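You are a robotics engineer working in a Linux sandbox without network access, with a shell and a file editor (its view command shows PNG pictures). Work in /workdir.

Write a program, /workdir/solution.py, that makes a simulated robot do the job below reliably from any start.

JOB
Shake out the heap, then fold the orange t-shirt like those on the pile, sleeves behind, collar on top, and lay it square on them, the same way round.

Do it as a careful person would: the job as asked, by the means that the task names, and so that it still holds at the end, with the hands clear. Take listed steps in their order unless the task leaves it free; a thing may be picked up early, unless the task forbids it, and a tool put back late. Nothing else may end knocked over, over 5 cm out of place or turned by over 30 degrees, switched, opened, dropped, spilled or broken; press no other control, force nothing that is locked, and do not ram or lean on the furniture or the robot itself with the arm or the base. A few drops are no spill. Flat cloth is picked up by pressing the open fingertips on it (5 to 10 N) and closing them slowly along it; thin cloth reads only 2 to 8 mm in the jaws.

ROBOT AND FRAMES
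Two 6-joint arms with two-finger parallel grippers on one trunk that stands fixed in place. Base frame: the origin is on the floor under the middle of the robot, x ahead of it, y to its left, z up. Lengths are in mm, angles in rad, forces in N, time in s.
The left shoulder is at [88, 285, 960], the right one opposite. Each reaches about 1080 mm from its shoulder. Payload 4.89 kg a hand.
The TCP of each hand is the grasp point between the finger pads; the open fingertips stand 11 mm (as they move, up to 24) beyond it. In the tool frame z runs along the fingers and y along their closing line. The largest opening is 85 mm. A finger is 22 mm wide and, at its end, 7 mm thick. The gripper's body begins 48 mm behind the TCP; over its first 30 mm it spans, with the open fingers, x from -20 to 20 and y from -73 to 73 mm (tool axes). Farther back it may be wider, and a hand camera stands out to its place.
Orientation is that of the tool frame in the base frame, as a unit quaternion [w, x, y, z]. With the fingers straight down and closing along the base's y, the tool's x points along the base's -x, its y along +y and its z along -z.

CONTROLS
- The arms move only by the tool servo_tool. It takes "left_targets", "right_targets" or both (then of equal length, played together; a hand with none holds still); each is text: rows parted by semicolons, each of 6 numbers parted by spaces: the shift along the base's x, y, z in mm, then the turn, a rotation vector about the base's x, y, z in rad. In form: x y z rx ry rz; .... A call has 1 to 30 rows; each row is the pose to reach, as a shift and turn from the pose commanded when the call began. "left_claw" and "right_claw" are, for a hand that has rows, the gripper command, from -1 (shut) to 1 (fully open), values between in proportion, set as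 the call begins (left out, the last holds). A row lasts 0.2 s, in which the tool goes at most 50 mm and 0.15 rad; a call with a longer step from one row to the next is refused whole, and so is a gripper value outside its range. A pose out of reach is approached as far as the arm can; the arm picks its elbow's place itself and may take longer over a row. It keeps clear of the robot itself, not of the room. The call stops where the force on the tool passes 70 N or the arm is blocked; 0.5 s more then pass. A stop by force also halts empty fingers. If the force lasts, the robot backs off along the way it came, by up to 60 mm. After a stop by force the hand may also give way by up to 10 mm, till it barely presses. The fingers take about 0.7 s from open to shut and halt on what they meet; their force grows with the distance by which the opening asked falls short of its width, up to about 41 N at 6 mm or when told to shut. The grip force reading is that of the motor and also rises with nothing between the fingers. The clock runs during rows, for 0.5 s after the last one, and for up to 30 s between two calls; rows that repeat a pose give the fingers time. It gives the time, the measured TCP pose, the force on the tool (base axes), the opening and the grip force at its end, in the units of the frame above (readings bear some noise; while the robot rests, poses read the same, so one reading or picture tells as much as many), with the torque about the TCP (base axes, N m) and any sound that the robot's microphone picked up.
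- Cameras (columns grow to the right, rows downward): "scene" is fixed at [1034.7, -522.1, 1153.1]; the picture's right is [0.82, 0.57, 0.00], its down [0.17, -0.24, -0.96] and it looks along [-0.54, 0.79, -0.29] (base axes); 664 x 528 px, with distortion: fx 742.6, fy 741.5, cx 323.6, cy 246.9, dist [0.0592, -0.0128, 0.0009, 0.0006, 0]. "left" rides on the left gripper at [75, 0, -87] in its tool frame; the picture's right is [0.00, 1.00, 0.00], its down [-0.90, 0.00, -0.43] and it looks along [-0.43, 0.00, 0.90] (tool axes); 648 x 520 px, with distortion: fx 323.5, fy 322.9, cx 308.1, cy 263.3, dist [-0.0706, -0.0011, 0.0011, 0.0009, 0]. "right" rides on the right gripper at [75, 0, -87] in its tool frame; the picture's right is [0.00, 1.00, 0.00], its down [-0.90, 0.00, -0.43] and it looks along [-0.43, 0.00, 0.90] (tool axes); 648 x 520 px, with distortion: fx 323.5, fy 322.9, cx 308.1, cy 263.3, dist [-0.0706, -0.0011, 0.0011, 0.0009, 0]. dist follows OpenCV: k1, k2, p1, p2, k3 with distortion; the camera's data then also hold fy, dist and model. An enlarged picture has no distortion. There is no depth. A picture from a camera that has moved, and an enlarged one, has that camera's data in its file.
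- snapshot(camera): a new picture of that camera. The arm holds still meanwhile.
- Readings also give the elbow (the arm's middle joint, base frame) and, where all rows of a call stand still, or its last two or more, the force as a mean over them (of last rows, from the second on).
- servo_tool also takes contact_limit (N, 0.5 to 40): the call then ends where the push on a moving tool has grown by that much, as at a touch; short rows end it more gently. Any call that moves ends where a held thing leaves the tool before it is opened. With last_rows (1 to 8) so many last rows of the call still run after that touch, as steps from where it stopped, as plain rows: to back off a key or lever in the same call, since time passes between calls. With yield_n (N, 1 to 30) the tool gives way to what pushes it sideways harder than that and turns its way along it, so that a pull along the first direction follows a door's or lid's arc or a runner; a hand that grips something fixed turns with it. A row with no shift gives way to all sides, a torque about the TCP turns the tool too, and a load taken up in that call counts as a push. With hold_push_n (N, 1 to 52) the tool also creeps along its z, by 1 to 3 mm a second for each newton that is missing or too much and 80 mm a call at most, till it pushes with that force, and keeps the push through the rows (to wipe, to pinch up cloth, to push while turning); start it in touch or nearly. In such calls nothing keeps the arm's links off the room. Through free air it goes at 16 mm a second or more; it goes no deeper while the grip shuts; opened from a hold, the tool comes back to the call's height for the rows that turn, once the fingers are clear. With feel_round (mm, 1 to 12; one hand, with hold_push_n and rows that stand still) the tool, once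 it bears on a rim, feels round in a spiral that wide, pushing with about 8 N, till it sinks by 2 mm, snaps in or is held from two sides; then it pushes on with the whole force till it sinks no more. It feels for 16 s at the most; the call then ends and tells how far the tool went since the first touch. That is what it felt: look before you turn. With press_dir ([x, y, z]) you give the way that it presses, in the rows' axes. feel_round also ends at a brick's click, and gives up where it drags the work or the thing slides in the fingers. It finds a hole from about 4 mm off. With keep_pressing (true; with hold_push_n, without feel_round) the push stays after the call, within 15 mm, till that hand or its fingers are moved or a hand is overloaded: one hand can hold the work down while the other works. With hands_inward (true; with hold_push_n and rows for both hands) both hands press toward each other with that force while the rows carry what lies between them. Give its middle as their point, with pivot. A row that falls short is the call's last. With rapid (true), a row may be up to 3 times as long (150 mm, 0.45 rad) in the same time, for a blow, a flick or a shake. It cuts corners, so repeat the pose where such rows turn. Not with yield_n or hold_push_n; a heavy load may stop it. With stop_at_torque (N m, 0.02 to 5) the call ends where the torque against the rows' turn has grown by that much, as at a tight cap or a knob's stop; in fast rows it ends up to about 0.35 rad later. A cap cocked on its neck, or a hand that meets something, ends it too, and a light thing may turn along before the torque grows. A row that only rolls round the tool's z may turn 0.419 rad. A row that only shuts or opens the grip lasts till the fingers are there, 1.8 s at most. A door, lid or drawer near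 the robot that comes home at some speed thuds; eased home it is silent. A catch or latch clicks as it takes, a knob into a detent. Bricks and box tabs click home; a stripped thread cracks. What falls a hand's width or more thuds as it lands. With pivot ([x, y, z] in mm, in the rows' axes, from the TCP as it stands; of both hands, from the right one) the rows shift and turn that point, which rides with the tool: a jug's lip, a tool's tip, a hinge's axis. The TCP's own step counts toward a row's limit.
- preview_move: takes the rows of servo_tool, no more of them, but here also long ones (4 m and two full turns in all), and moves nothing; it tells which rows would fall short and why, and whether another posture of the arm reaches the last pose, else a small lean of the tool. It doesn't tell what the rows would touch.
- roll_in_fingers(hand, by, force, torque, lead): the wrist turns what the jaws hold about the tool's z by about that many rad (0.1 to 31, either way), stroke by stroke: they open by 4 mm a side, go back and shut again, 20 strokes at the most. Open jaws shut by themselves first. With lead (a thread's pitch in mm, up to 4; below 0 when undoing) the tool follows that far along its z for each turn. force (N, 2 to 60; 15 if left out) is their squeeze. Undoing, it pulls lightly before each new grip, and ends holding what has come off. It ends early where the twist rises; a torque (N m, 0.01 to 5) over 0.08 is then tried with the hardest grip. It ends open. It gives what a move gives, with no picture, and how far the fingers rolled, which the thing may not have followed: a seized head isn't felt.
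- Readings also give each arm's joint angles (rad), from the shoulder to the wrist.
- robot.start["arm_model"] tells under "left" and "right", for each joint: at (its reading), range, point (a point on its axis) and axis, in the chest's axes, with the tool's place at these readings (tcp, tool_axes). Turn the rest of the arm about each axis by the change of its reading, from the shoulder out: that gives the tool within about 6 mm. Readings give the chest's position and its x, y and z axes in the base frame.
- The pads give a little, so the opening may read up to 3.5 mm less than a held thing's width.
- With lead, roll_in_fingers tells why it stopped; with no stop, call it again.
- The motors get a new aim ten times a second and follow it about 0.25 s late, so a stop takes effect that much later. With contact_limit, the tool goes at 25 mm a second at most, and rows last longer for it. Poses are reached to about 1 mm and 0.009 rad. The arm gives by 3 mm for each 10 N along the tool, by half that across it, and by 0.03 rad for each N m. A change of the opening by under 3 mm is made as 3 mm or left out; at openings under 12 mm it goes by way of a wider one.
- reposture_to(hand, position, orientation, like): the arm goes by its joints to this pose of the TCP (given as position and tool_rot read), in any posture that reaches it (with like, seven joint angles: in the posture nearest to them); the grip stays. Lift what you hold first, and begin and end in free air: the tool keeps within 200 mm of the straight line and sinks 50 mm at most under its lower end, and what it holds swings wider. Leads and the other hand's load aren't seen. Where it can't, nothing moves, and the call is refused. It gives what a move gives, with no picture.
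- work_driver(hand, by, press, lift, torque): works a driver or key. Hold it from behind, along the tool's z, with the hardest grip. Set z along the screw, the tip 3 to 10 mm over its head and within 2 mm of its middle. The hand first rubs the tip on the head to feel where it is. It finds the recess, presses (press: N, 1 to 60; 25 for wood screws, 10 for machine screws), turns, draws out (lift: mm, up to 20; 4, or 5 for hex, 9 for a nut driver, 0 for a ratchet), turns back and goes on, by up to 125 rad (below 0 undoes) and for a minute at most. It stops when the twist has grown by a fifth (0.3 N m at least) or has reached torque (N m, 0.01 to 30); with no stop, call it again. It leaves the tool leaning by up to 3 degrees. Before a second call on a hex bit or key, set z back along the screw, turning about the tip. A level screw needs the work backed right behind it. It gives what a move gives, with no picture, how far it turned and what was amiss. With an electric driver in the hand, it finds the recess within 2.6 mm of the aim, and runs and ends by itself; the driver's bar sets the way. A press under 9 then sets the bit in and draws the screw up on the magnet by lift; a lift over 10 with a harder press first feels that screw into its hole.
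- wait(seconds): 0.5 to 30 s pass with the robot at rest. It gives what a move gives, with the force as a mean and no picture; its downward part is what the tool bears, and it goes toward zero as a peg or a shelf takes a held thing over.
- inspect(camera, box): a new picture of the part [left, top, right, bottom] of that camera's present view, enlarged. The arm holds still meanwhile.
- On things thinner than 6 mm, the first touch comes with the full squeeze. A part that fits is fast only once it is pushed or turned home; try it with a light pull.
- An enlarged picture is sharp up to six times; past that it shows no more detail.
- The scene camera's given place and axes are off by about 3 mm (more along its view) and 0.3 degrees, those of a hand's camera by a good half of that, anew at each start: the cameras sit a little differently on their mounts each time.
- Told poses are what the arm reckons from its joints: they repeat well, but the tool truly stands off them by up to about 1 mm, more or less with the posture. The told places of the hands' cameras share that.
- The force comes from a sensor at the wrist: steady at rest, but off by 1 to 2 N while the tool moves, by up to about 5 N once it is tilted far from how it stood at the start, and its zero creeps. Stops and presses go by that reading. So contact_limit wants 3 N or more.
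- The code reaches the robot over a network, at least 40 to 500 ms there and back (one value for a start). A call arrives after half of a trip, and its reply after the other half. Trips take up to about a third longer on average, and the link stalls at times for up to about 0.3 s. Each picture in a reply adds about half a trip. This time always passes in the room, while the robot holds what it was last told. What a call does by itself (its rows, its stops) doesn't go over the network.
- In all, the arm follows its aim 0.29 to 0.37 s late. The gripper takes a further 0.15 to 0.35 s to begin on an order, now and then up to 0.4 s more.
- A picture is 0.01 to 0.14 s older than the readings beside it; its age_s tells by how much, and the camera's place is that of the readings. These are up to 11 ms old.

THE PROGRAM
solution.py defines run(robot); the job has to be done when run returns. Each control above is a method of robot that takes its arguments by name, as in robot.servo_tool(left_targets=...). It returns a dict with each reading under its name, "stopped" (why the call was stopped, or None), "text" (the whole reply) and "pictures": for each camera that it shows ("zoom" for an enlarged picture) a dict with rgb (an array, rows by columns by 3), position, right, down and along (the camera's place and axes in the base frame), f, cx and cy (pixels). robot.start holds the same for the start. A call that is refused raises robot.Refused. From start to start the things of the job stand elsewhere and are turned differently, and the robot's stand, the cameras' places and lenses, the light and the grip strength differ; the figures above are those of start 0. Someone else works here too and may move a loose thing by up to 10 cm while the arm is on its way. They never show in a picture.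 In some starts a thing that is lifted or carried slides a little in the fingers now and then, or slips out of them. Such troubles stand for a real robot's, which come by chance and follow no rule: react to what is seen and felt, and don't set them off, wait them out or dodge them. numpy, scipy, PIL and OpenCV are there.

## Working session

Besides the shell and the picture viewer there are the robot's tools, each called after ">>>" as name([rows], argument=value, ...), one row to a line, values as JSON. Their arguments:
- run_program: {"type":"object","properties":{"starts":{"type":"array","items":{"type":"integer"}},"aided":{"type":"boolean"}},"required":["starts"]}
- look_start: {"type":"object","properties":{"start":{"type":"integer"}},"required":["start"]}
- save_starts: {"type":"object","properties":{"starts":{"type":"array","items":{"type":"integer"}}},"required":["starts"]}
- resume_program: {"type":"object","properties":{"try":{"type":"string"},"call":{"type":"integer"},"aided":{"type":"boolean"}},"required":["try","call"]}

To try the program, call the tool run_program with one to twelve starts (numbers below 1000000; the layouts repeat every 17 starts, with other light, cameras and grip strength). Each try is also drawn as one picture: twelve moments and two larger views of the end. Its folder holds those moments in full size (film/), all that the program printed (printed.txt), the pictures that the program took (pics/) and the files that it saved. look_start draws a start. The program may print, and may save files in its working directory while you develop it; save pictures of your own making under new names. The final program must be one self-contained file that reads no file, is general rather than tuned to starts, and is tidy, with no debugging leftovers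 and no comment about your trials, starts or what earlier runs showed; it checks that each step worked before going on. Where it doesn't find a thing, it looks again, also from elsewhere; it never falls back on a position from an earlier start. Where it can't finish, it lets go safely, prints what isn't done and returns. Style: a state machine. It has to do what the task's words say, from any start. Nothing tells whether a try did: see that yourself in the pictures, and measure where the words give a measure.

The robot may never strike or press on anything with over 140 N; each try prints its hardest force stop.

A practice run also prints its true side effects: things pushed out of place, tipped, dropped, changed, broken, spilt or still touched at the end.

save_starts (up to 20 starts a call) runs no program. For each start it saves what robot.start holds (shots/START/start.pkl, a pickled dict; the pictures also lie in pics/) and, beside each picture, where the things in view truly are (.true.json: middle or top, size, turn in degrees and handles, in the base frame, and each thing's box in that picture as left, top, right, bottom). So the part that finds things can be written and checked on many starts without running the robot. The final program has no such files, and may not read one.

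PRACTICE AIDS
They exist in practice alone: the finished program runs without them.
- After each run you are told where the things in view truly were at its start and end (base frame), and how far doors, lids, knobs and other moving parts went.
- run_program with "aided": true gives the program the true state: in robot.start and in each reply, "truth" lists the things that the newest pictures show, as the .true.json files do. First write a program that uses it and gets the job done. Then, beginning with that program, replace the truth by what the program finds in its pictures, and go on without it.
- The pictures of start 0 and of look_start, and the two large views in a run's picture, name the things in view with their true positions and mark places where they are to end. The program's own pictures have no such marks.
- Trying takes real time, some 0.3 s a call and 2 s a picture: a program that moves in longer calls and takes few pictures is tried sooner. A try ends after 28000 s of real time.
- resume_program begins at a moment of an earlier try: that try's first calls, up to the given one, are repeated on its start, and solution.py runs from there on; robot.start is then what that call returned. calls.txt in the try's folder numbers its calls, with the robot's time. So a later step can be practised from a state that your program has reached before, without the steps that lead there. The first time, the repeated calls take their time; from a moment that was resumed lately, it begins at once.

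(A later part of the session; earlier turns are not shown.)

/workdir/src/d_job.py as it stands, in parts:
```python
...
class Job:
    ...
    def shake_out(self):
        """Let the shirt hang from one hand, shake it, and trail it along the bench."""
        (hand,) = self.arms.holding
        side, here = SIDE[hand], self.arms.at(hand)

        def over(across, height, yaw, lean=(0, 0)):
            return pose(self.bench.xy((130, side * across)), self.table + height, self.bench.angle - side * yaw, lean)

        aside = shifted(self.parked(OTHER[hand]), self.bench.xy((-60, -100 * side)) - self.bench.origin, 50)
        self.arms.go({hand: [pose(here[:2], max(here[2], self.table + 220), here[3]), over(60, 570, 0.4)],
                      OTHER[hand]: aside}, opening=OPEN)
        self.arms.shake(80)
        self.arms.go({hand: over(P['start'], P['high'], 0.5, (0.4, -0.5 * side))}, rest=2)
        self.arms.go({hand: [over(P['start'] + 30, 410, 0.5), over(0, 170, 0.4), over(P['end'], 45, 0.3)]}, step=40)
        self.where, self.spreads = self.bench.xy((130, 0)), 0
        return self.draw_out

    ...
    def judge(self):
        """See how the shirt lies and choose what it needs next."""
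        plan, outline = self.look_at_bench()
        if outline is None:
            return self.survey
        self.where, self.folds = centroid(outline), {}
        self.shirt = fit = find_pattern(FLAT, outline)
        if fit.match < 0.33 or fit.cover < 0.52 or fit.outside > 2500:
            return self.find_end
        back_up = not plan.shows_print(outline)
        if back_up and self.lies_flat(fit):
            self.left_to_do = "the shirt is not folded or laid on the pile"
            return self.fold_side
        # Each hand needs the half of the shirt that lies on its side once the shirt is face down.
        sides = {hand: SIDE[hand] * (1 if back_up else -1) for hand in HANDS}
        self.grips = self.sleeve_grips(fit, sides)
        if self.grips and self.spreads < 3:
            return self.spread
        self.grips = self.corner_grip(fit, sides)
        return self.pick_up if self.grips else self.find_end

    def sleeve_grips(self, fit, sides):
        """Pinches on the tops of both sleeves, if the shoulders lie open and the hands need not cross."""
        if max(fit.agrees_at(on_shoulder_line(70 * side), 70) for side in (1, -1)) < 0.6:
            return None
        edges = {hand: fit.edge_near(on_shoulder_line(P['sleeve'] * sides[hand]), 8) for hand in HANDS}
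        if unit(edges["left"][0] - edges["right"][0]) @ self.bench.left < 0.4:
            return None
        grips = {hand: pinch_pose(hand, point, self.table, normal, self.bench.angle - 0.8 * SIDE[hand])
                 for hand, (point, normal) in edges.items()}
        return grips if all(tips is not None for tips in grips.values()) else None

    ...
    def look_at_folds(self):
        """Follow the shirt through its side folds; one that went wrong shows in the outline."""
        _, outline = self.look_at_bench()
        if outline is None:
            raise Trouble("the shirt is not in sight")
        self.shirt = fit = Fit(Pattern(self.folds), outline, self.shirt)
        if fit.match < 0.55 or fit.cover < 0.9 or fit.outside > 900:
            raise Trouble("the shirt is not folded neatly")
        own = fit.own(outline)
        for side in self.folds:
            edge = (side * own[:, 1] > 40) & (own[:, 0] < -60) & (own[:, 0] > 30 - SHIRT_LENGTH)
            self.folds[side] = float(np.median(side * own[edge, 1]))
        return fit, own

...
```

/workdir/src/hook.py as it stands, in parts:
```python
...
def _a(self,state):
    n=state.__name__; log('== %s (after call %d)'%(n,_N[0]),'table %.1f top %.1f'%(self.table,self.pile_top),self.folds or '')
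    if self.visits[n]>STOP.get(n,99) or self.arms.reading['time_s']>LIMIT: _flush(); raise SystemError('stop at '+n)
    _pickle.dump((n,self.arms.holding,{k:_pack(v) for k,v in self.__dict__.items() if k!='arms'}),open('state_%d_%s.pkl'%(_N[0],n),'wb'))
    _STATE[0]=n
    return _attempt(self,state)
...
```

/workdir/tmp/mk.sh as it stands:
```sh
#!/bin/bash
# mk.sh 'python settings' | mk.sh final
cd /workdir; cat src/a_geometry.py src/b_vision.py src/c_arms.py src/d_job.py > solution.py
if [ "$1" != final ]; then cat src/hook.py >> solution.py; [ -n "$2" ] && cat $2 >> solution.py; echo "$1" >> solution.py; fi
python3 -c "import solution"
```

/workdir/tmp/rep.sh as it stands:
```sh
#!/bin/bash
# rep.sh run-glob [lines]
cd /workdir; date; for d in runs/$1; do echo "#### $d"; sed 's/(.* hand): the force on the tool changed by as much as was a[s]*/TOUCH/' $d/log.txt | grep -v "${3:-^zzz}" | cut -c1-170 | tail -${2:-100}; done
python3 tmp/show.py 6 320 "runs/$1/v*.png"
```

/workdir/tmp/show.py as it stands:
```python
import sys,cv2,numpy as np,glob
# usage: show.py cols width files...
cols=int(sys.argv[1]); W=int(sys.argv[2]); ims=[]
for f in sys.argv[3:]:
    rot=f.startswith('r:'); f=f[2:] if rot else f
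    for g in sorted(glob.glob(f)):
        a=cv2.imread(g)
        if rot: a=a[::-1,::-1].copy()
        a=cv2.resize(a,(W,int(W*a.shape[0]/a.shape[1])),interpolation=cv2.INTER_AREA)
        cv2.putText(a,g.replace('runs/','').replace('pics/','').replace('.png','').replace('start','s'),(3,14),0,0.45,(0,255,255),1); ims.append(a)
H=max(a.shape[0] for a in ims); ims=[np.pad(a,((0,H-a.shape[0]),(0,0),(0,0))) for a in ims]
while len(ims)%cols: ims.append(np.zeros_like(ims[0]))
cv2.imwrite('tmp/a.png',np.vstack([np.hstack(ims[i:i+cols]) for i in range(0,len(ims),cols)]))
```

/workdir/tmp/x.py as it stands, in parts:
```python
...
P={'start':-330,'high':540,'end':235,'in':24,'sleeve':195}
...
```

>>> run_program(starts=[17,18,19,21,22,25,27,29,32])

```text
start 17: the program ran to its end; ended at 163 s after 63 calls; force stops 0; side effects: none; picture: runs/021_start17/film.png
truly, at the start (base frame, mm): orange t-shirt middle [836.0, 146.0, 762.0], its own corners (two of the hem, then the upper outer ends) [[758.0, 130.0, 731.0], [829.0, 148.0, 731.0], [898.0, 55.0, 731.0], [771.0, 214.0, 731.0]], the middle of its top edge [922.0, 134.0, 735.0], 20% lying open
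truly, at the end (base frame, mm): orange t-shirt middle [835.0, -17.0, 734.0], its own corners (two of the hem, then the upper outer ends) [[620.0, -162.0, 732.0], [610.0, 135.0, 732.0], [920.0, 215.0, 731.0], [946.0, -255.0, 743.0]], the middle of its top edge [1027.0, -11.0, 732.0], 94% lying open; duster middle [1132.0, -113.0, 747.0], its own corners [[1091.0, 4.0, 732.0], [1140.0, -71.0, 731.0], [1183.0, -207.0, 731.0], [1151.0, -47.0, 733.0]], 22% lying open; folded orange t-shirt middle [872.0, 374.0, 761.0], turned -88.0 degrees; folded orange t-shirt middle [883.0, 368.0, 740.0], turned -91.0 degrees; box leaflet middle [1192.0, -450.0, 863.0], turned -90.0 degrees

start 18: the program ran to its end; ended at 157 s after 64 calls; force stops 0; side effects: none; picture: runs/021_start18/film.png
truly, at the start (base frame, mm): orange t-shirt middle [843.0, 281.0, 762.0], its own corners (two of the hem, then the upper outer ends) [[769.0, 310.0, 731.0], [838.0, 287.0, 731.0], [847.0, 171.0, 731.0], [825.0, 374.0, 731.0]], the middle of its top edge [909.0, 225.0, 735.0], 20% lying open; folded orange t-shirt middle [843.0, 563.0, 761.0], turned -90.0 degrees; folded orange t-shirt middle [853.0, 554.0, 740.0], turned -92.0 degrees
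truly, at the end (base frame, mm): orange t-shirt middle [860.0, -2.0, 735.0], its own corners (two of the hem, then the upper outer ends) [[657.0, -169.0, 732.0], [630.0, 148.0, 737.0], [938.0, 236.0, 741.0], [946.0, -225.0, 733.0]], the middle of its top edge [1003.0, 23.0, 732.0], 88% lying open; folded orange t-shirt middle [843.0, 563.0, 761.0], turned -90.0 degrees; folded orange t-shirt middle [853.0, 554.0, 740.0], turned -92.0 degrees

start 19: the program ran to its end; ended at 178 s after 62 calls; force stops 0; side effects: none; picture: runs/021_start19/film.png
truly, at the start (base frame, mm): orange t-shirt middle [774.0, 120.0, 762.0], its own corners (two of the hem, then the upper outer ends) [[696.0, 136.0, 731.0], [769.0, 125.0, 731.0], [797.0, 12.0, 731.0], [740.0, 209.0, 731.0]], the middle of its top edge [850.0, 77.0, 735.0], 21% lying open; folded orange t-shirt middle [807.0, 433.0, 761.0], turned -72.0 degrees; folded orange t-shirt middle [821.0, 433.0, 740.0], turned -75.0 degrees
truly, at the end (base frame, mm): orange t-shirt middle [844.0, 4.0, 733.0], its own corners (two of the hem, then the upper outer ends) [[627.0, -129.0, 732.0], [645.0, 160.0, 732.0], [960.0, 240.0, 731.0], [931.0, -251.0, 732.0]], the middle of its top edge [1037.0, -12.0, 732.0], 94% lying open; duster middle [1132.0, -63.0, 747.0], its own corners [[1091.0, 54.0, 732.0], [1140.0, -21.0, 731.0], [1183.0, -157.0, 731.0], [1151.0, 3.0, 733.0]], 22% lying open; folded orange t-shirt middle [821.0, 433.0, 740.0], turned -75.0 degrees; folded orange t-shirt middle [808.0, 433.0, 761.0], turned -72.0 degrees; box leaflet middle [1192.0, -400.0, 863.0], turned -90.0 degrees

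start 21: the program ran to its end; ended at 163 s after 63 calls; force stops 0; side effects: none; picture: runs/021_start21/film.png
truly, at the start (base frame, mm): orange t-shirt middle [825.0, 194.0, 762.0], its own corners (two of the hem, then the upper outer ends) [[748.0, 212.0, 731.0], [820.0, 199.0, 731.0], [846.0, 86.0, 731.0], [794.0, 283.0, 731.0]], the middle of its top edge [900.0, 149.0, 735.0], 21% lying open; folded orange t-shirt middle [898.0, 483.0, 761.0], turned -65.0 degrees; folded orange t-shirt middle [910.0, 478.0, 740.0], turned -67.0 degrees
truly, at the end (base frame, mm): orange t-shirt middle [843.0, 9.0, 734.0], its own corners (two of the hem, then the upper outer ends) [[624.0, -135.0, 732.0], [634.0, 174.0, 739.0], [936.0, 243.0, 731.0], [941.0, -235.0, 741.0]], the middle of its top edge [1031.0, 10.0, 732.0], 94% lying open; duster middle [1132.0, -63.0, 747.0], its own corners [[1091.0, 54.0, 732.0], [1140.0, -21.0, 731.0], [1183.0, -157.0, 731.0], [1151.0, 3.0, 733.0]], 22% lying open; folded orange t-shirt middle [898.0, 483.0, 761.0], turned -65.0 degrees; folded orange t-shirt middle [910.0, 478.0, 740.0], turned -67.0 degrees; box leaflet middle [1192.0, -400.0, 863.0], turned -90.0 degrees

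start 22: the program ran to its end; ended at 160 s after 65 calls; force stops 0; side effects: none; picture: runs/021_start22/film.png
truly, at the start (base frame, mm): orange t-shirt middle [792.0, 167.0, 762.0], its own corners (two of the hem, then the upper outer ends) [[713.0, 172.0, 731.0], [786.0, 171.0, 731.0], [829.0, 63.0, 731.0], [747.0, 250.0, 731.0]], the middle of its top edge [873.0, 134.0, 735.0], 21% lying open; folded orange t-shirt middle [861.0, 427.0, 761.0], turned -86.0 degrees; folded orange t-shirt middle [875.0, 422.0, 740.0], turned -88.0 degrees
truly, at the end (base frame, mm): orange t-shirt middle [856.0, -2.0, 734.0], its own corners (two of the hem, then the upper outer ends) [[657.0, -154.0, 732.0], [626.0, 141.0, 742.0], [953.0, 245.0, 734.0], [955.0, -249.0, 735.0]], the middle of its top edge [1037.0, -3.0, 732.0], 90% lying open; folded orange t-shirt middle [861.0, 427.0, 761.0], turned -86.0 degrees; folded orange t-shirt middle [875.0, 422.0, 740.0], turned -88.0 degrees

start 25: the program ran to its end; ended at 156 s after 57 calls; force stops 0; side effects: none; picture: runs/021_start25/film.png
truly, at the start (base frame, mm): orange t-shirt middle [796.0, 36.0, 762.0], its own corners (two of the hem, then the upper outer ends) [[717.0, 45.0, 731.0], [790.0, 40.0, 731.0], [827.0, -70.0, 731.0], [755.0, 121.0, 731.0]], the middle of its top edge [874.0, -2.0, 735.0], 20% lying open; folded orange t-shirt middle [889.0, 365.0, 761.0], turned -80.0 degrees; folded orange t-shirt middle [902.0, 366.0, 740.0], turned -83.0 degrees
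truly, at the end (base frame, mm): orange t-shirt middle [685.0, -22.0, 739.0], its own corners (two of the hem, then the upper outer ends) [[690.0, 76.0, 759.0], [773.0, 84.0, 739.0], [681.0, -220.0, 732.0], [807.0, 36.0, 731.0]], the middle of its top edge [758.0, -172.0, 732.0], 48% lying open

start 27: the program ran to its end; ended at 156 s after 64 calls; force stops 0; side effects: none; picture: runs/021_start27/film.png
truly, at the start (base frame, mm): orange t-shirt middle [834.0, 241.0, 762.0], its own corners (two of the hem, then the upper outer ends) [[755.0, 241.0, 731.0], [828.0, 245.0, 731.0], [879.0, 140.0, 731.0], [784.0, 321.0, 731.0]], the middle of its top edge [917.0, 214.0, 735.0], 20% lying open
truly, at the end (base frame, mm): orange t-shirt middle [906.0, 13.0, 733.0], its own corners (two of the hem, then the upper outer ends) [[691.0, -136.0, 732.0], [679.0, 167.0, 742.0], [1009.0, 240.0, 739.0], [1002.0, -230.0, 738.0]], the middle of its top edge [1100.0, 11.0, 732.0], 94% lying open; folded orange t-shirt middle [901.0, 557.0, 761.0], turned -109.0 degrees; folded orange t-shirt middle [908.0, 548.0, 740.0], turned -111.0 degrees

start 29: the program ran to its end; ended at 161 s after 65 calls; force stops 0; side effects: none; picture: runs/021_start29/film.png
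truly, at the start (base frame, mm): orange t-shirt middle [814.0, 114.0, 762.0], its own corners (two of the hem, then the upper outer ends) [[737.0, 131.0, 731.0], [809.0, 119.0, 731.0], [835.0, 6.0, 731.0], [782.0, 203.0, 731.0]], the middle of its top edge [889.0, 69.0, 735.0], 20% lying open; folded orange t-shirt middle [752.0, 379.0, 761.0], turned -98.0 degrees; folded orange t-shirt middle [761.0, 364.0, 740.0], turned -101.0 degrees
truly, at the end (base frame, mm): orange t-shirt middle [827.0, -30.0, 733.0], its own corners (two of the hem, then the upper outer ends) [[601.0, -165.0, 732.0], [609.0, 143.0, 743.0], [944.0, 199.0, 735.0], [917.0, -278.0, 735.0]], the middle of its top edge [1023.0, -46.0, 732.0], 96% lying open; folded orange t-shirt middle [752.0, 379.0, 761.0], turned -98.0 degrees; folded orange t-shirt middle [761.0, 364.0, 740.0], turned -101.0 degrees

start 32: the program ran to its end; ended at 161 s after 65 calls; force stops 0; side effects: none; picture: runs/021_start32/film.png
truly, at the start (base frame, mm): orange t-shirt middle [824.0, 155.0, 762.0], its own corners (two of the hem, then the upper outer ends) [[748.0, 133.0, 731.0], [817.0, 157.0, 731.0], [894.0, 69.0, 731.0], [753.0, 218.0, 731.0]], the middle of its top edge [911.0, 151.0, 735.0], 20% lying open
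truly, at the end (base frame, mm): orange t-shirt middle [824.0, -8.0, 733.0], its own corners (two of the hem, then the upper outer ends) [[599.0, -169.0, 744.0], [601.0, 129.0, 741.0], [923.0, 236.0, 732.0], [934.0, -242.0, 732.0]], the middle of its top edge [1022.0, 0.0, 732.0], 96% lying open; folded orange t-shirt middle [850.0, 516.0, 761.0], turned -76.0 degrees; folded orange t-shirt middle [863.0, 518.0, 740.0], turned -78.0 degrees
```

```bash
cd /workdir; grep -H "PRINT\|Error\|stop at" runs/021_*/log.txt; python3 tmp/show.py 8 245 "runs/021_*/v*[dj][ru][ad][wg]*.png"
```

```text
runs/021_start17/log.txt:stop at judge
runs/021_start18/log.txt:stop at pick_up
runs/021_start19/log.txt:stop at judge
runs/021_start21/log.txt:stop at judge
runs/021_start22/log.txt:stop at pick_up
runs/021_start25/log.txt:stop at pick_up
runs/021_start27/log.txt:stop at fold_side
runs/021_start29/log.txt:stop at spread
runs/021_start32/log.txt:stop at fold_side
```

View /workdir/tmp/a.png

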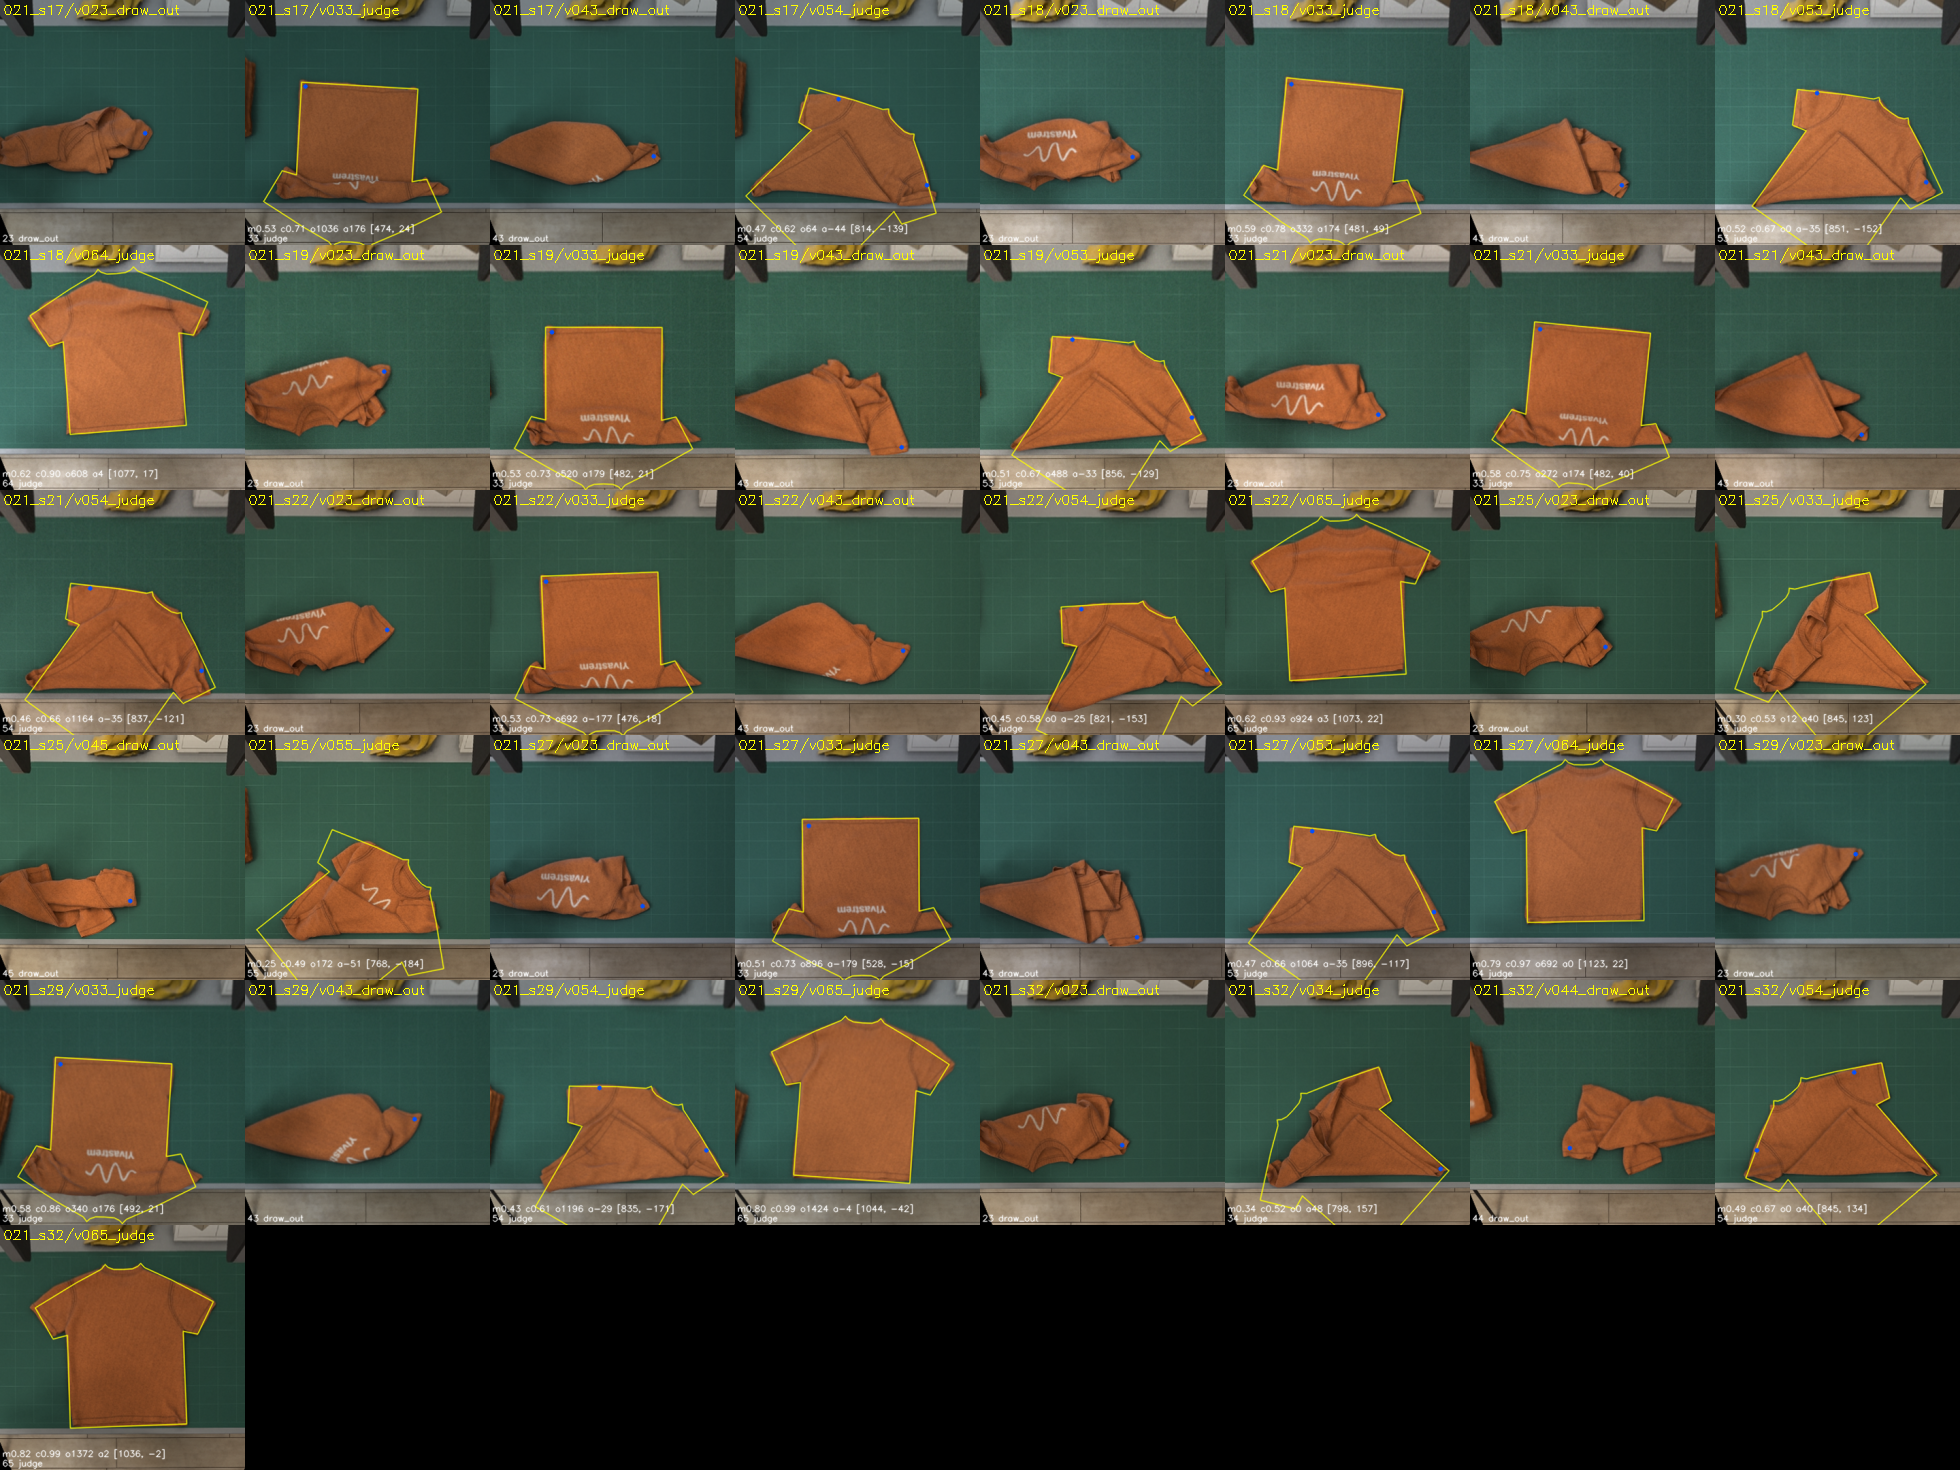

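```bash
cd /workdir; python3 - <<'E'
p='src/d_job.py'; s=open(p).read()
s=s.replace("P['sleeve']","165").replace("P['in']","32")
s=s.replace("over(P['start'], P['high'], 0.5","over(-280, 550, 0.5").replace("over(P['start'] + 30, 410","over(-250, 410").replace("P['end']","235")
s=s.replace("if fit.match < 0.33 or fit.cover < 0.52 or fit.outside > 2500:","if fit.match < 0.27 or fit.cover < 0.5 or fit.outside > 3000:")
s=s.replace("fit.cover < 0.9 or fit.outside > 900","fit.cover < 0.9 or fit.outside > 2500")
open(p,'w').write(s)
E
ls runs/021_start32/*.pkl | tail -3; tmp/mk.sh "STOP={'recover':0}; LIMIT=400; RESUME='/workdir/runs/021_start32/state_65_fold_side.pkl'"
```

```text
runs/021_start32/state_52_judge.pkl
runs/021_start32/state_54_spread.pkl
runs/021_start32/state_63_judge.pkl
```

>>> resume_program(try="021_start32", call=65)

```text
start 32: the program ran to its end; ended at 161 s after 0 calls; force stops 0; side effects: none; picture: runs/022_start32/film.png
truly, at the start (base frame, mm): orange t-shirt middle [824.0, 155.0, 762.0], its own corners (two of the hem, then the upper outer ends) [[748.0, 133.0, 731.0], [817.0, 157.0, 731.0], [894.0, 69.0, 731.0], [753.0, 218.0, 731.0]], the middle of its top edge [911.0, 151.0, 735.0], 20% lying open
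truly, at the end (base frame, mm): orange t-shirt middle [824.0, -8.0, 733.0], its own corners (two of the hem, then the upper outer ends) [[599.0, -169.0, 744.0], [601.0, 129.0, 741.0], [923.0, 236.0, 732.0], [934.0, -242.0, 732.0]], the middle of its top edge [1022.0, 0.0, 732.0], 96% lying open; folded orange t-shirt middle [850.0, 516.0, 761.0], turned -76.0 degrees; folded orange t-shirt middle [863.0, 518.0, 740.0], turned -78.0 degrees
CRASH
```

```bash
cd /workdir; tmp/rep.sh '022_*' 150
```

```text
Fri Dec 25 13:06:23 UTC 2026
#### runs/022_start32
Traceback (most recent call last):
  File "solution.py", line 1074, in run
    n,job.arms.holding,d=_pickle.load(open(RESUME,'rb')); job.__dict__.update({k:_unpack(v) for k,v in d.items()})
                                      ~~~~^^^^^^^^^^^^^
FileNotFoundError: [Errno 2] No such file or directory: '/workdir/runs/021_start32/state_65_fold_side.pkl'
Traceback (most recent call last):
  File "/workdir/tmp/show.py", line 11, in <module>
    H=max(a.shape[0] for a in ims); ims=[np.pad(a,((0,H-a.shape[0]),(0,0),(0,0))) for a in ims]
ValueError: max() iterable argument is empty
```

View /workdir/tmp/a.png

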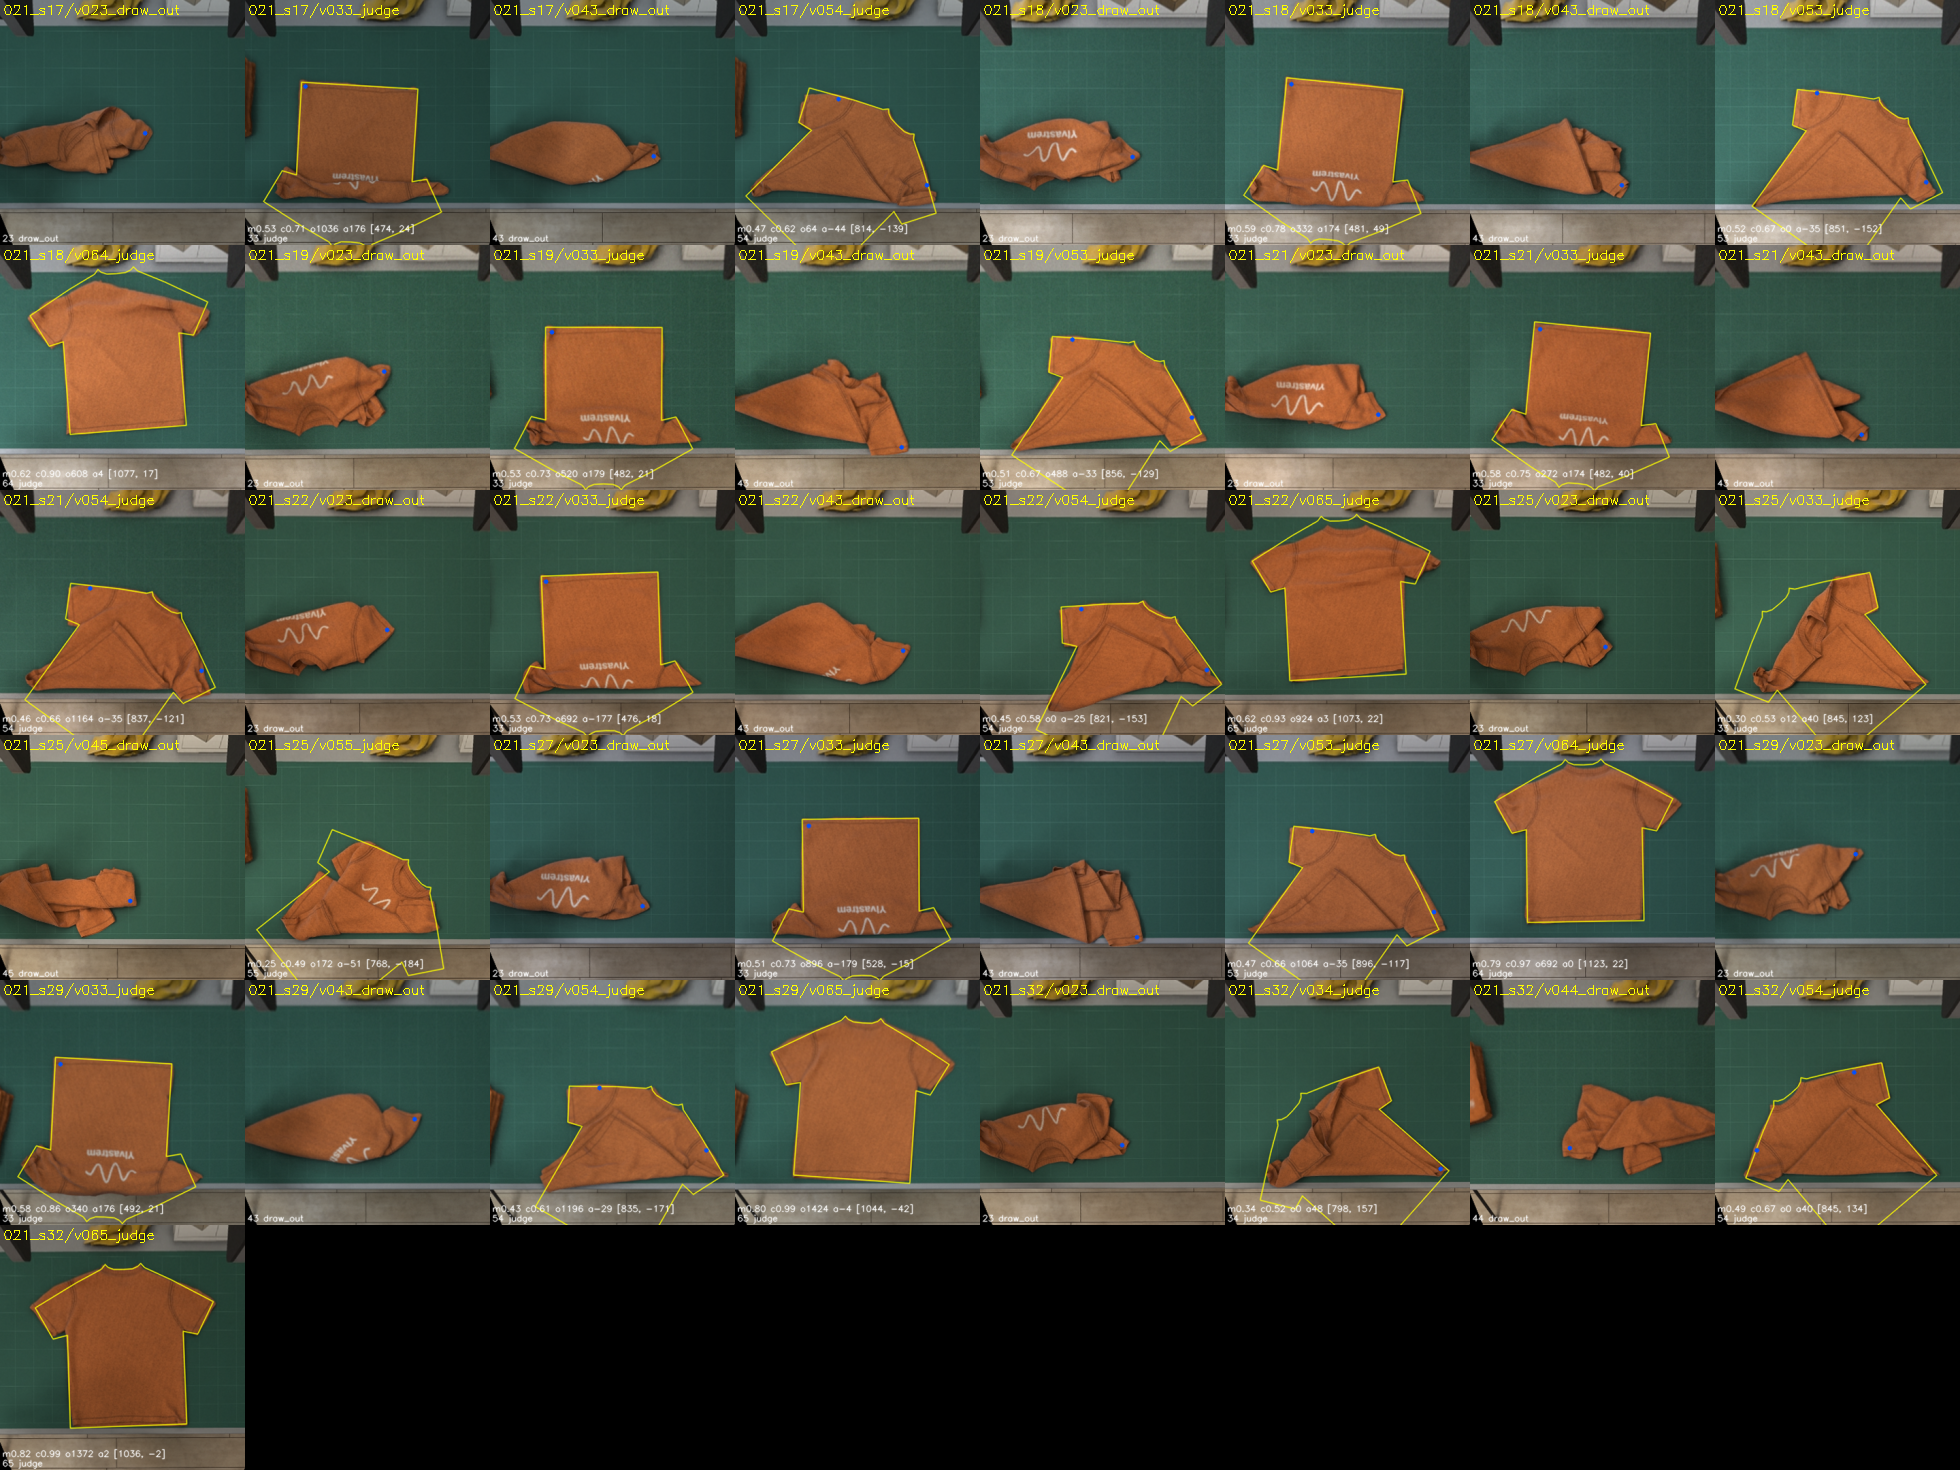

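```bash
cd /workdir; python3 - <<'E'
p='src/hook.py'; s=open(p).read()
l1=[l for l in s.split('\n') if "raise SystemError('stop at" in l][0]
l2=[l for l in s.split('\n') if "_pickle.dump((n" in l][0]
s=s.replace(l1+'\n'+l2,l2+'\n'+l1)
open(p,'w').write(s)
E
cp runs/021_start32/state_63_judge.pkl runs/021_start32/state_65_judge.pkl; tmp/mk.sh "STOP={'recover':0}; LIMIT=400; RESUME='/workdir/runs/021_start32/state_65_judge.pkl'"; rm tmp/a.png
```

```text
(no output)
```

>>> resume_program(try="021_start32", call=65)

```text
start 32: the program ran to its end; ended at 309 s after 61 calls; force stops 0; side effects: none; picture: runs/023_start32/film.png
truly, at the start (base frame, mm): orange t-shirt middle [824.0, 155.0, 762.0], its own corners (two of the hem, then the upper outer ends) [[748.0, 133.0, 731.0], [817.0, 157.0, 731.0], [894.0, 69.0, 731.0], [753.0, 218.0, 731.0]], the middle of its top edge [911.0, 151.0, 735.0], 20% lying open
truly, at the end (base frame, mm): orange t-shirt middle [847.0, 504.0, 783.0], its own corners (two of the hem, then the upper outer ends) [[885.0, 626.0, 735.0], [916.0, 490.0, 773.0], [889.0, 536.0, 786.0], [899.0, 510.0, 781.0]], the middle of its top edge [981.0, 505.0, 771.0], 33% lying open; folded orange t-shirt middle [863.0, 500.0, 761.0], turned -77.0 degrees; folded orange t-shirt middle [876.0, 501.0, 740.0], turned -80.0 degrees
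```

```bash
cd /workdir; tmp/rep.sh '023_*' 150
```

```text
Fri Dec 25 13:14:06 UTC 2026
#### runs/023_start32
== judge (after call 65) table 730.5 top 771.5 
66 r1 t163  L[561, 381, 951] y0.00 l0.00 F[0, 0, 0] w85.1 R[641, -19, 1200] y0.00 l0.13 F[0, 0, -1] w85.1
   fit m0.82 c0.99 o1360 a2 [1036, -2]
== fold_side (after call 67) table 730.5 top 771.5 
68 r2 t164  L[562, 379, 950] y0.00 l0.00 F[0, 0, 1] w85.1 R[642, -20, 1201] y0.00 l0.13 F[0, 0, -1] w85.1
   fit m0.82 c0.99 o1396 a2 [1036, -2]
70 r6 t168  L[898, 232, 761] y0.03 l0.30 F[1, 0, 0] w26.4 R[612, 126, 761] y0.03 l0.24 F[0, 1, 0] w25.6
71 r10 t169  L[901, 232, 757] y0.03 l0.30 F[-1, 0, 9] w26.4 R[614, 126, 758] y0.03 l0.25 F[-2, 0, 8] w26.0
72 r16 t171  L[902, 231, 758] y0.03 l0.30 F[1, -1, 7] w2.1 R[614, 126, 758] y0.03 l0.25 F[0, 0, 7] w2.1
73 r33 t176  L[909, -64, 764] y0.03 l0.30 F[1, 1, 0] w2.1 R[617, 21, 761] y0.04 l0.25 F[0, 1, 3] w2.1
74 r42 t179  L[910, -64, 833] y0.04 l0.31 F[1, 0, 0] w30.0 R[617, 20, 829] y0.04 l0.25 F[0, 1, -1] w30.0
== fold_side (after call 74) table 730.5 top 771.5 {1: np.float64(88.65109087502466)}
75 r44 t183  L[562, 380, 951] y-0.00 l0.01 F[0, 0, 0] w85.1 R[642, -20, 1200] y0.00 l0.13 F[0, 1, -1] w85.1
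   fit m0.84 c0.97 o4 a0 [1031, -9]
77 r48 t187  L[606, -144, 762] y-0.01 l0.25 F[1, 0, 1] w26.0 R[896, -232, 761] y-0.02 l0.30 F[-1, 1, 0] w25.6
78 r52 t188  L[608, -144, 757] y-0.01 l0.25 F[-1, 0, 8] w26.0 R[899, -231, 758] y-0.02 l0.30 F[-2, 0, 7] w25.6
79 r59 t190  L[609, -144, 758] y-0.01 l0.25 F[0, 2, 8] w2.5 R[899, -231, 758] y-0.02 l0.31 F[1, 1, 7] w2.1
80 r74 t194  L[609, -48, 760] y-0.02 l0.24 F[1, 0, 2] w2.1 R[902, 29, 764] y-0.01 l0.29 F[0, 1, -1] w2.1
81 r84 t197  L[609, -48, 829] y-0.02 l0.24 F[1, 1, -1] w30.0 R[902, 28, 833] y-0.01 l0.29 F[0, 0, -1] w30.0
== fold_hem (after call 81) table 730.5 top 771.5 {1: 84.75664032548909, -1: np.float64(92.54554142456024)}
82 r85 t200  L[561, 380, 951] y-0.00 l0.01 F[0, 0, 0] w84.7 R[642, -20, 1201] y-0.00 l0.13 F[0, 0, 0] w85.1
   fit m0.90 c0.97 o16 a1 [1027, -4]
84 r89 t204  L[594, 48, 762] y-1.53 l0.01 F[0, 0, 1] w30.0 R[599, -92, 762] y1.60 l0.00 F[0, 0, 0] w30.4
85 r94 t206  L[595, 47, 759] y-1.53 l0.01 F[0, 0, 2] w30.0 R[599, -92, 758] y1.60 l0.00 F[-1, 0, 4] w30.4
86 r103 t208  L[595, 47, 759] y-1.53 l0.01 F[1, 0, 7] w1.5 R[600, -91, 758] y1.60 l0.01 F[0, 0, 7] w2.5
87 r110 t209  L[458, 44, 767] y-1.53 l0.00 F[1, 0, 0] w1.5 R[463, -96, 766] y1.60 l0.00 F[1, 1, 0] w2.5
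88 r128 t214  L[833, 55, 778] y-1.53 l0.00 F[0, 0, 1] w1.5 R[838, -82, 777] y1.60 l0.00 F[0, -1, 1] w2.5
89 r139 t217  L[868, 56, 847] y-1.53 l0.01 F[0, 0, 0] w29.6 R[873, -81, 848] y1.60 l0.00 F[0, 0, 0] w30.4
== turn_shirt (after call 89) table 730.5 top 771.5 {1: 82.38843792851495, -1: 89.57281257538891}
90 r143 t221  L[562, 380, 951] y-0.00 l0.01 F[0, 0, 0] w85.1 R[798, 34, 1054] y1.58 l0.36 F[-1, 1, -1] w84.7
   box [766, -14] [221, 179] a2.2 out4
92 r144 t223  R[766, -14, 787] y1.61 l0.00 F[0, 0, 0] w84.7
93 r153 t226 TOUCH R[767, -14, 750] y1.61 l0.00 F[0, 0, 3] w84.7
94 r160 t227  R[767, -14, 751] y1.61 l0.00 F[0, 0, 3] w84.7
95 r198 t234  R[792, -130, 750] y-1.57 l0.00 F[0, 1, 3] w84.7
96 r203 t235  R[792, -130, 819] y-1.57 l0.00 F[0, 0, 0] w84.7
== fetch_pile (after call 96) table 730.5 top 771.5 {1: 82.38843792851495, -1: 89.57281257538891}
97 r205 t238  L[848, 471, 1066] y-1.57 l0.27 F[2, 0, -2] w85.1 R[562, -379, 951] y-0.01 l0.00 F[0, 0, 0] w84.7
   fit m0.90 c0.98 o0 a14 [958, 547]
   box [849, 520] [221, 179] a14.6 out3
99 r206 t241  L[849, 521, 813] y-1.32 l0.00 F[0, 0, 0] w85.1
100 r208 t243 TOUCH L[849, 520, 782] y-1.32 l0.00 F[0, 0, 0] w85.1
101 r209 t245  L[849, 520, 778] y-1.32 l0.00 F[0, 0, 4] w85.1
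102 r215 t249  L[752, 151, 776] y-1.32 l0.01 F[0, 5, 8] w86.1
103 r216 t251  L[751, 149, 843] y-1.32 l0.01 F[1, 0, 0] w85.1
== fetch_pile (after call 103) table 730.5 top 771.5 {1: 82.38843792851495, -1: 89.57281257538891}
104 r217 t253  L[752, 102, 1066] y-1.57 l0.27 F[2, 1, -1] w85.1 R[562, -380, 951] y0.00 l0.00 F[0, 0, 0] w84.7
   fit m0.90 c0.98 o0 a13 [866, 188]
   box [756, 162] [221, 180] a13.9 out3
== stack (after call 105) table 730.5 top 771.5 {1: 82.38843792851495, -1: 89.57281257538891}
106 r220 t257  L[563, 380, 951] y-0.00 l0.00 F[0, 0, 0] w85.1 R[793, -81, 1052] y1.57 l0.27 F[0, 0, 0] w84.7
   box [800, -134] [220, 179] a-176.0 out4
108 r224 t261  L[891, -57, 768] y-1.50 l0.16 F[0, 0, 2] w44.5 R[900, -198, 768] y1.63 l0.01 F[0, 0, 0] w44.8
109 r231 t262  L[891, -58, 765] y-1.50 l0.16 F[0, 0, 3] w44.5 R[900, -198, 762] y1.63 l0.01 F[1, 0, 2] w44.8
110 r246 t265  L[892, -58, 763] y-1.50 l0.16 F[0, 0, 7] w3.6 R[900, -198, 762] y1.63 l0.00 F[0, 1, 7] w6.8
111 r271 t269  L[710, -68, 1025] y-1.49 l0.30 F[1, 0, 0] w3.6 R[720, -212, 1025] y1.65 l0.30 F[-1, 1, -1] w6.8
112 r294 t273  L[832, 254, 1022] y-1.32 l0.80 F[4, 0, -2] w3.6 R[865, 114, 1022] y1.82 l0.81 F[0, 2, -3] w6.5
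113 r330 t277  L[625, 204, 797] y-1.32 l0.96 F[4, 2, 3] w3.6 R[661, 64, 796] y1.82 l0.96 F[1, 3, 0] w6.5
114 r344 t280  L[585, 194, 866] y-1.31 l0.95 F[4, 1, -2] w26.4 R[620, 54, 865] y1.82 l0.95 F[0, 2, -3] w26.4
== check_stack (after call 114) table 730.5 top 771.5 {1: 82.38843792851495, -1: 89.57281257538891}
115 r346 t285  L[756, 112, 1092] y-1.58 l0.27 F[2, 1, -1] w85.1 R[562, -380, 951] y-0.01 l0.00 F[0, 0, 0] w85.1
   box [757, 162] [240, 196] a10.6 out17
== return_pile (after call 116) table 730.5 top 771.5 {1: 82.38843792851495, -1: 89.57281257538891}
117 r347 t286  L[756, 113, 1081] y-1.57 l0.27 F[2, 1, -1] w85.1 R[562, -380, 950] y0.00 l0.00 F[0, 0, 0] w85.1
   fit m0.58 c0.96 o9996 a99 [705, 274]
   box [742, 169] [222, 219] a99.9 out4
119 r350 t291  L[742, 168, 834] y0.17 l0.01 F[0, 0, 1] w85.1
120 r360 t294 TOUCH L[742, 169, 791] y0.17 l0.00 F[1, 0, 4] w85.1
121 r368 t295  L[742, 169, 790] y0.17 l0.00 F[1, 0, 6] w85.1
122 r392 t300  L[849, 519, 789] y0.17 l0.01 F[-1, -4, 7] w86.1
123 r397 t301  L[848, 520, 856] y0.17 l0.00 F[0, 0, 0] w85.1
== return_pile (after call 123) table 730.5 top 771.5 {1: 82.38843792851495, -1: 89.57281257538891}
124 r400 t305  L[849, 471, 1080] y-1.56 l0.27 F[2, 1, -1] w85.1 R[562, -380, 950] y0.00 l0.00 F[0, 0, 0] w85.1
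   fit m0.58 c0.96 o9716 a99 [811, 618]
   box [848, 511] [217, 219] a99.9 out3
126 r403 t309  L[562, 380, 951] y-0.00 l0.01 F[1, 0, 1] w85.1 R[562, -380, 950] y-0.00 l0.00 F[0, 0, 0] w85.1
PRINT Done: the shirt lies folded on the pile.
```

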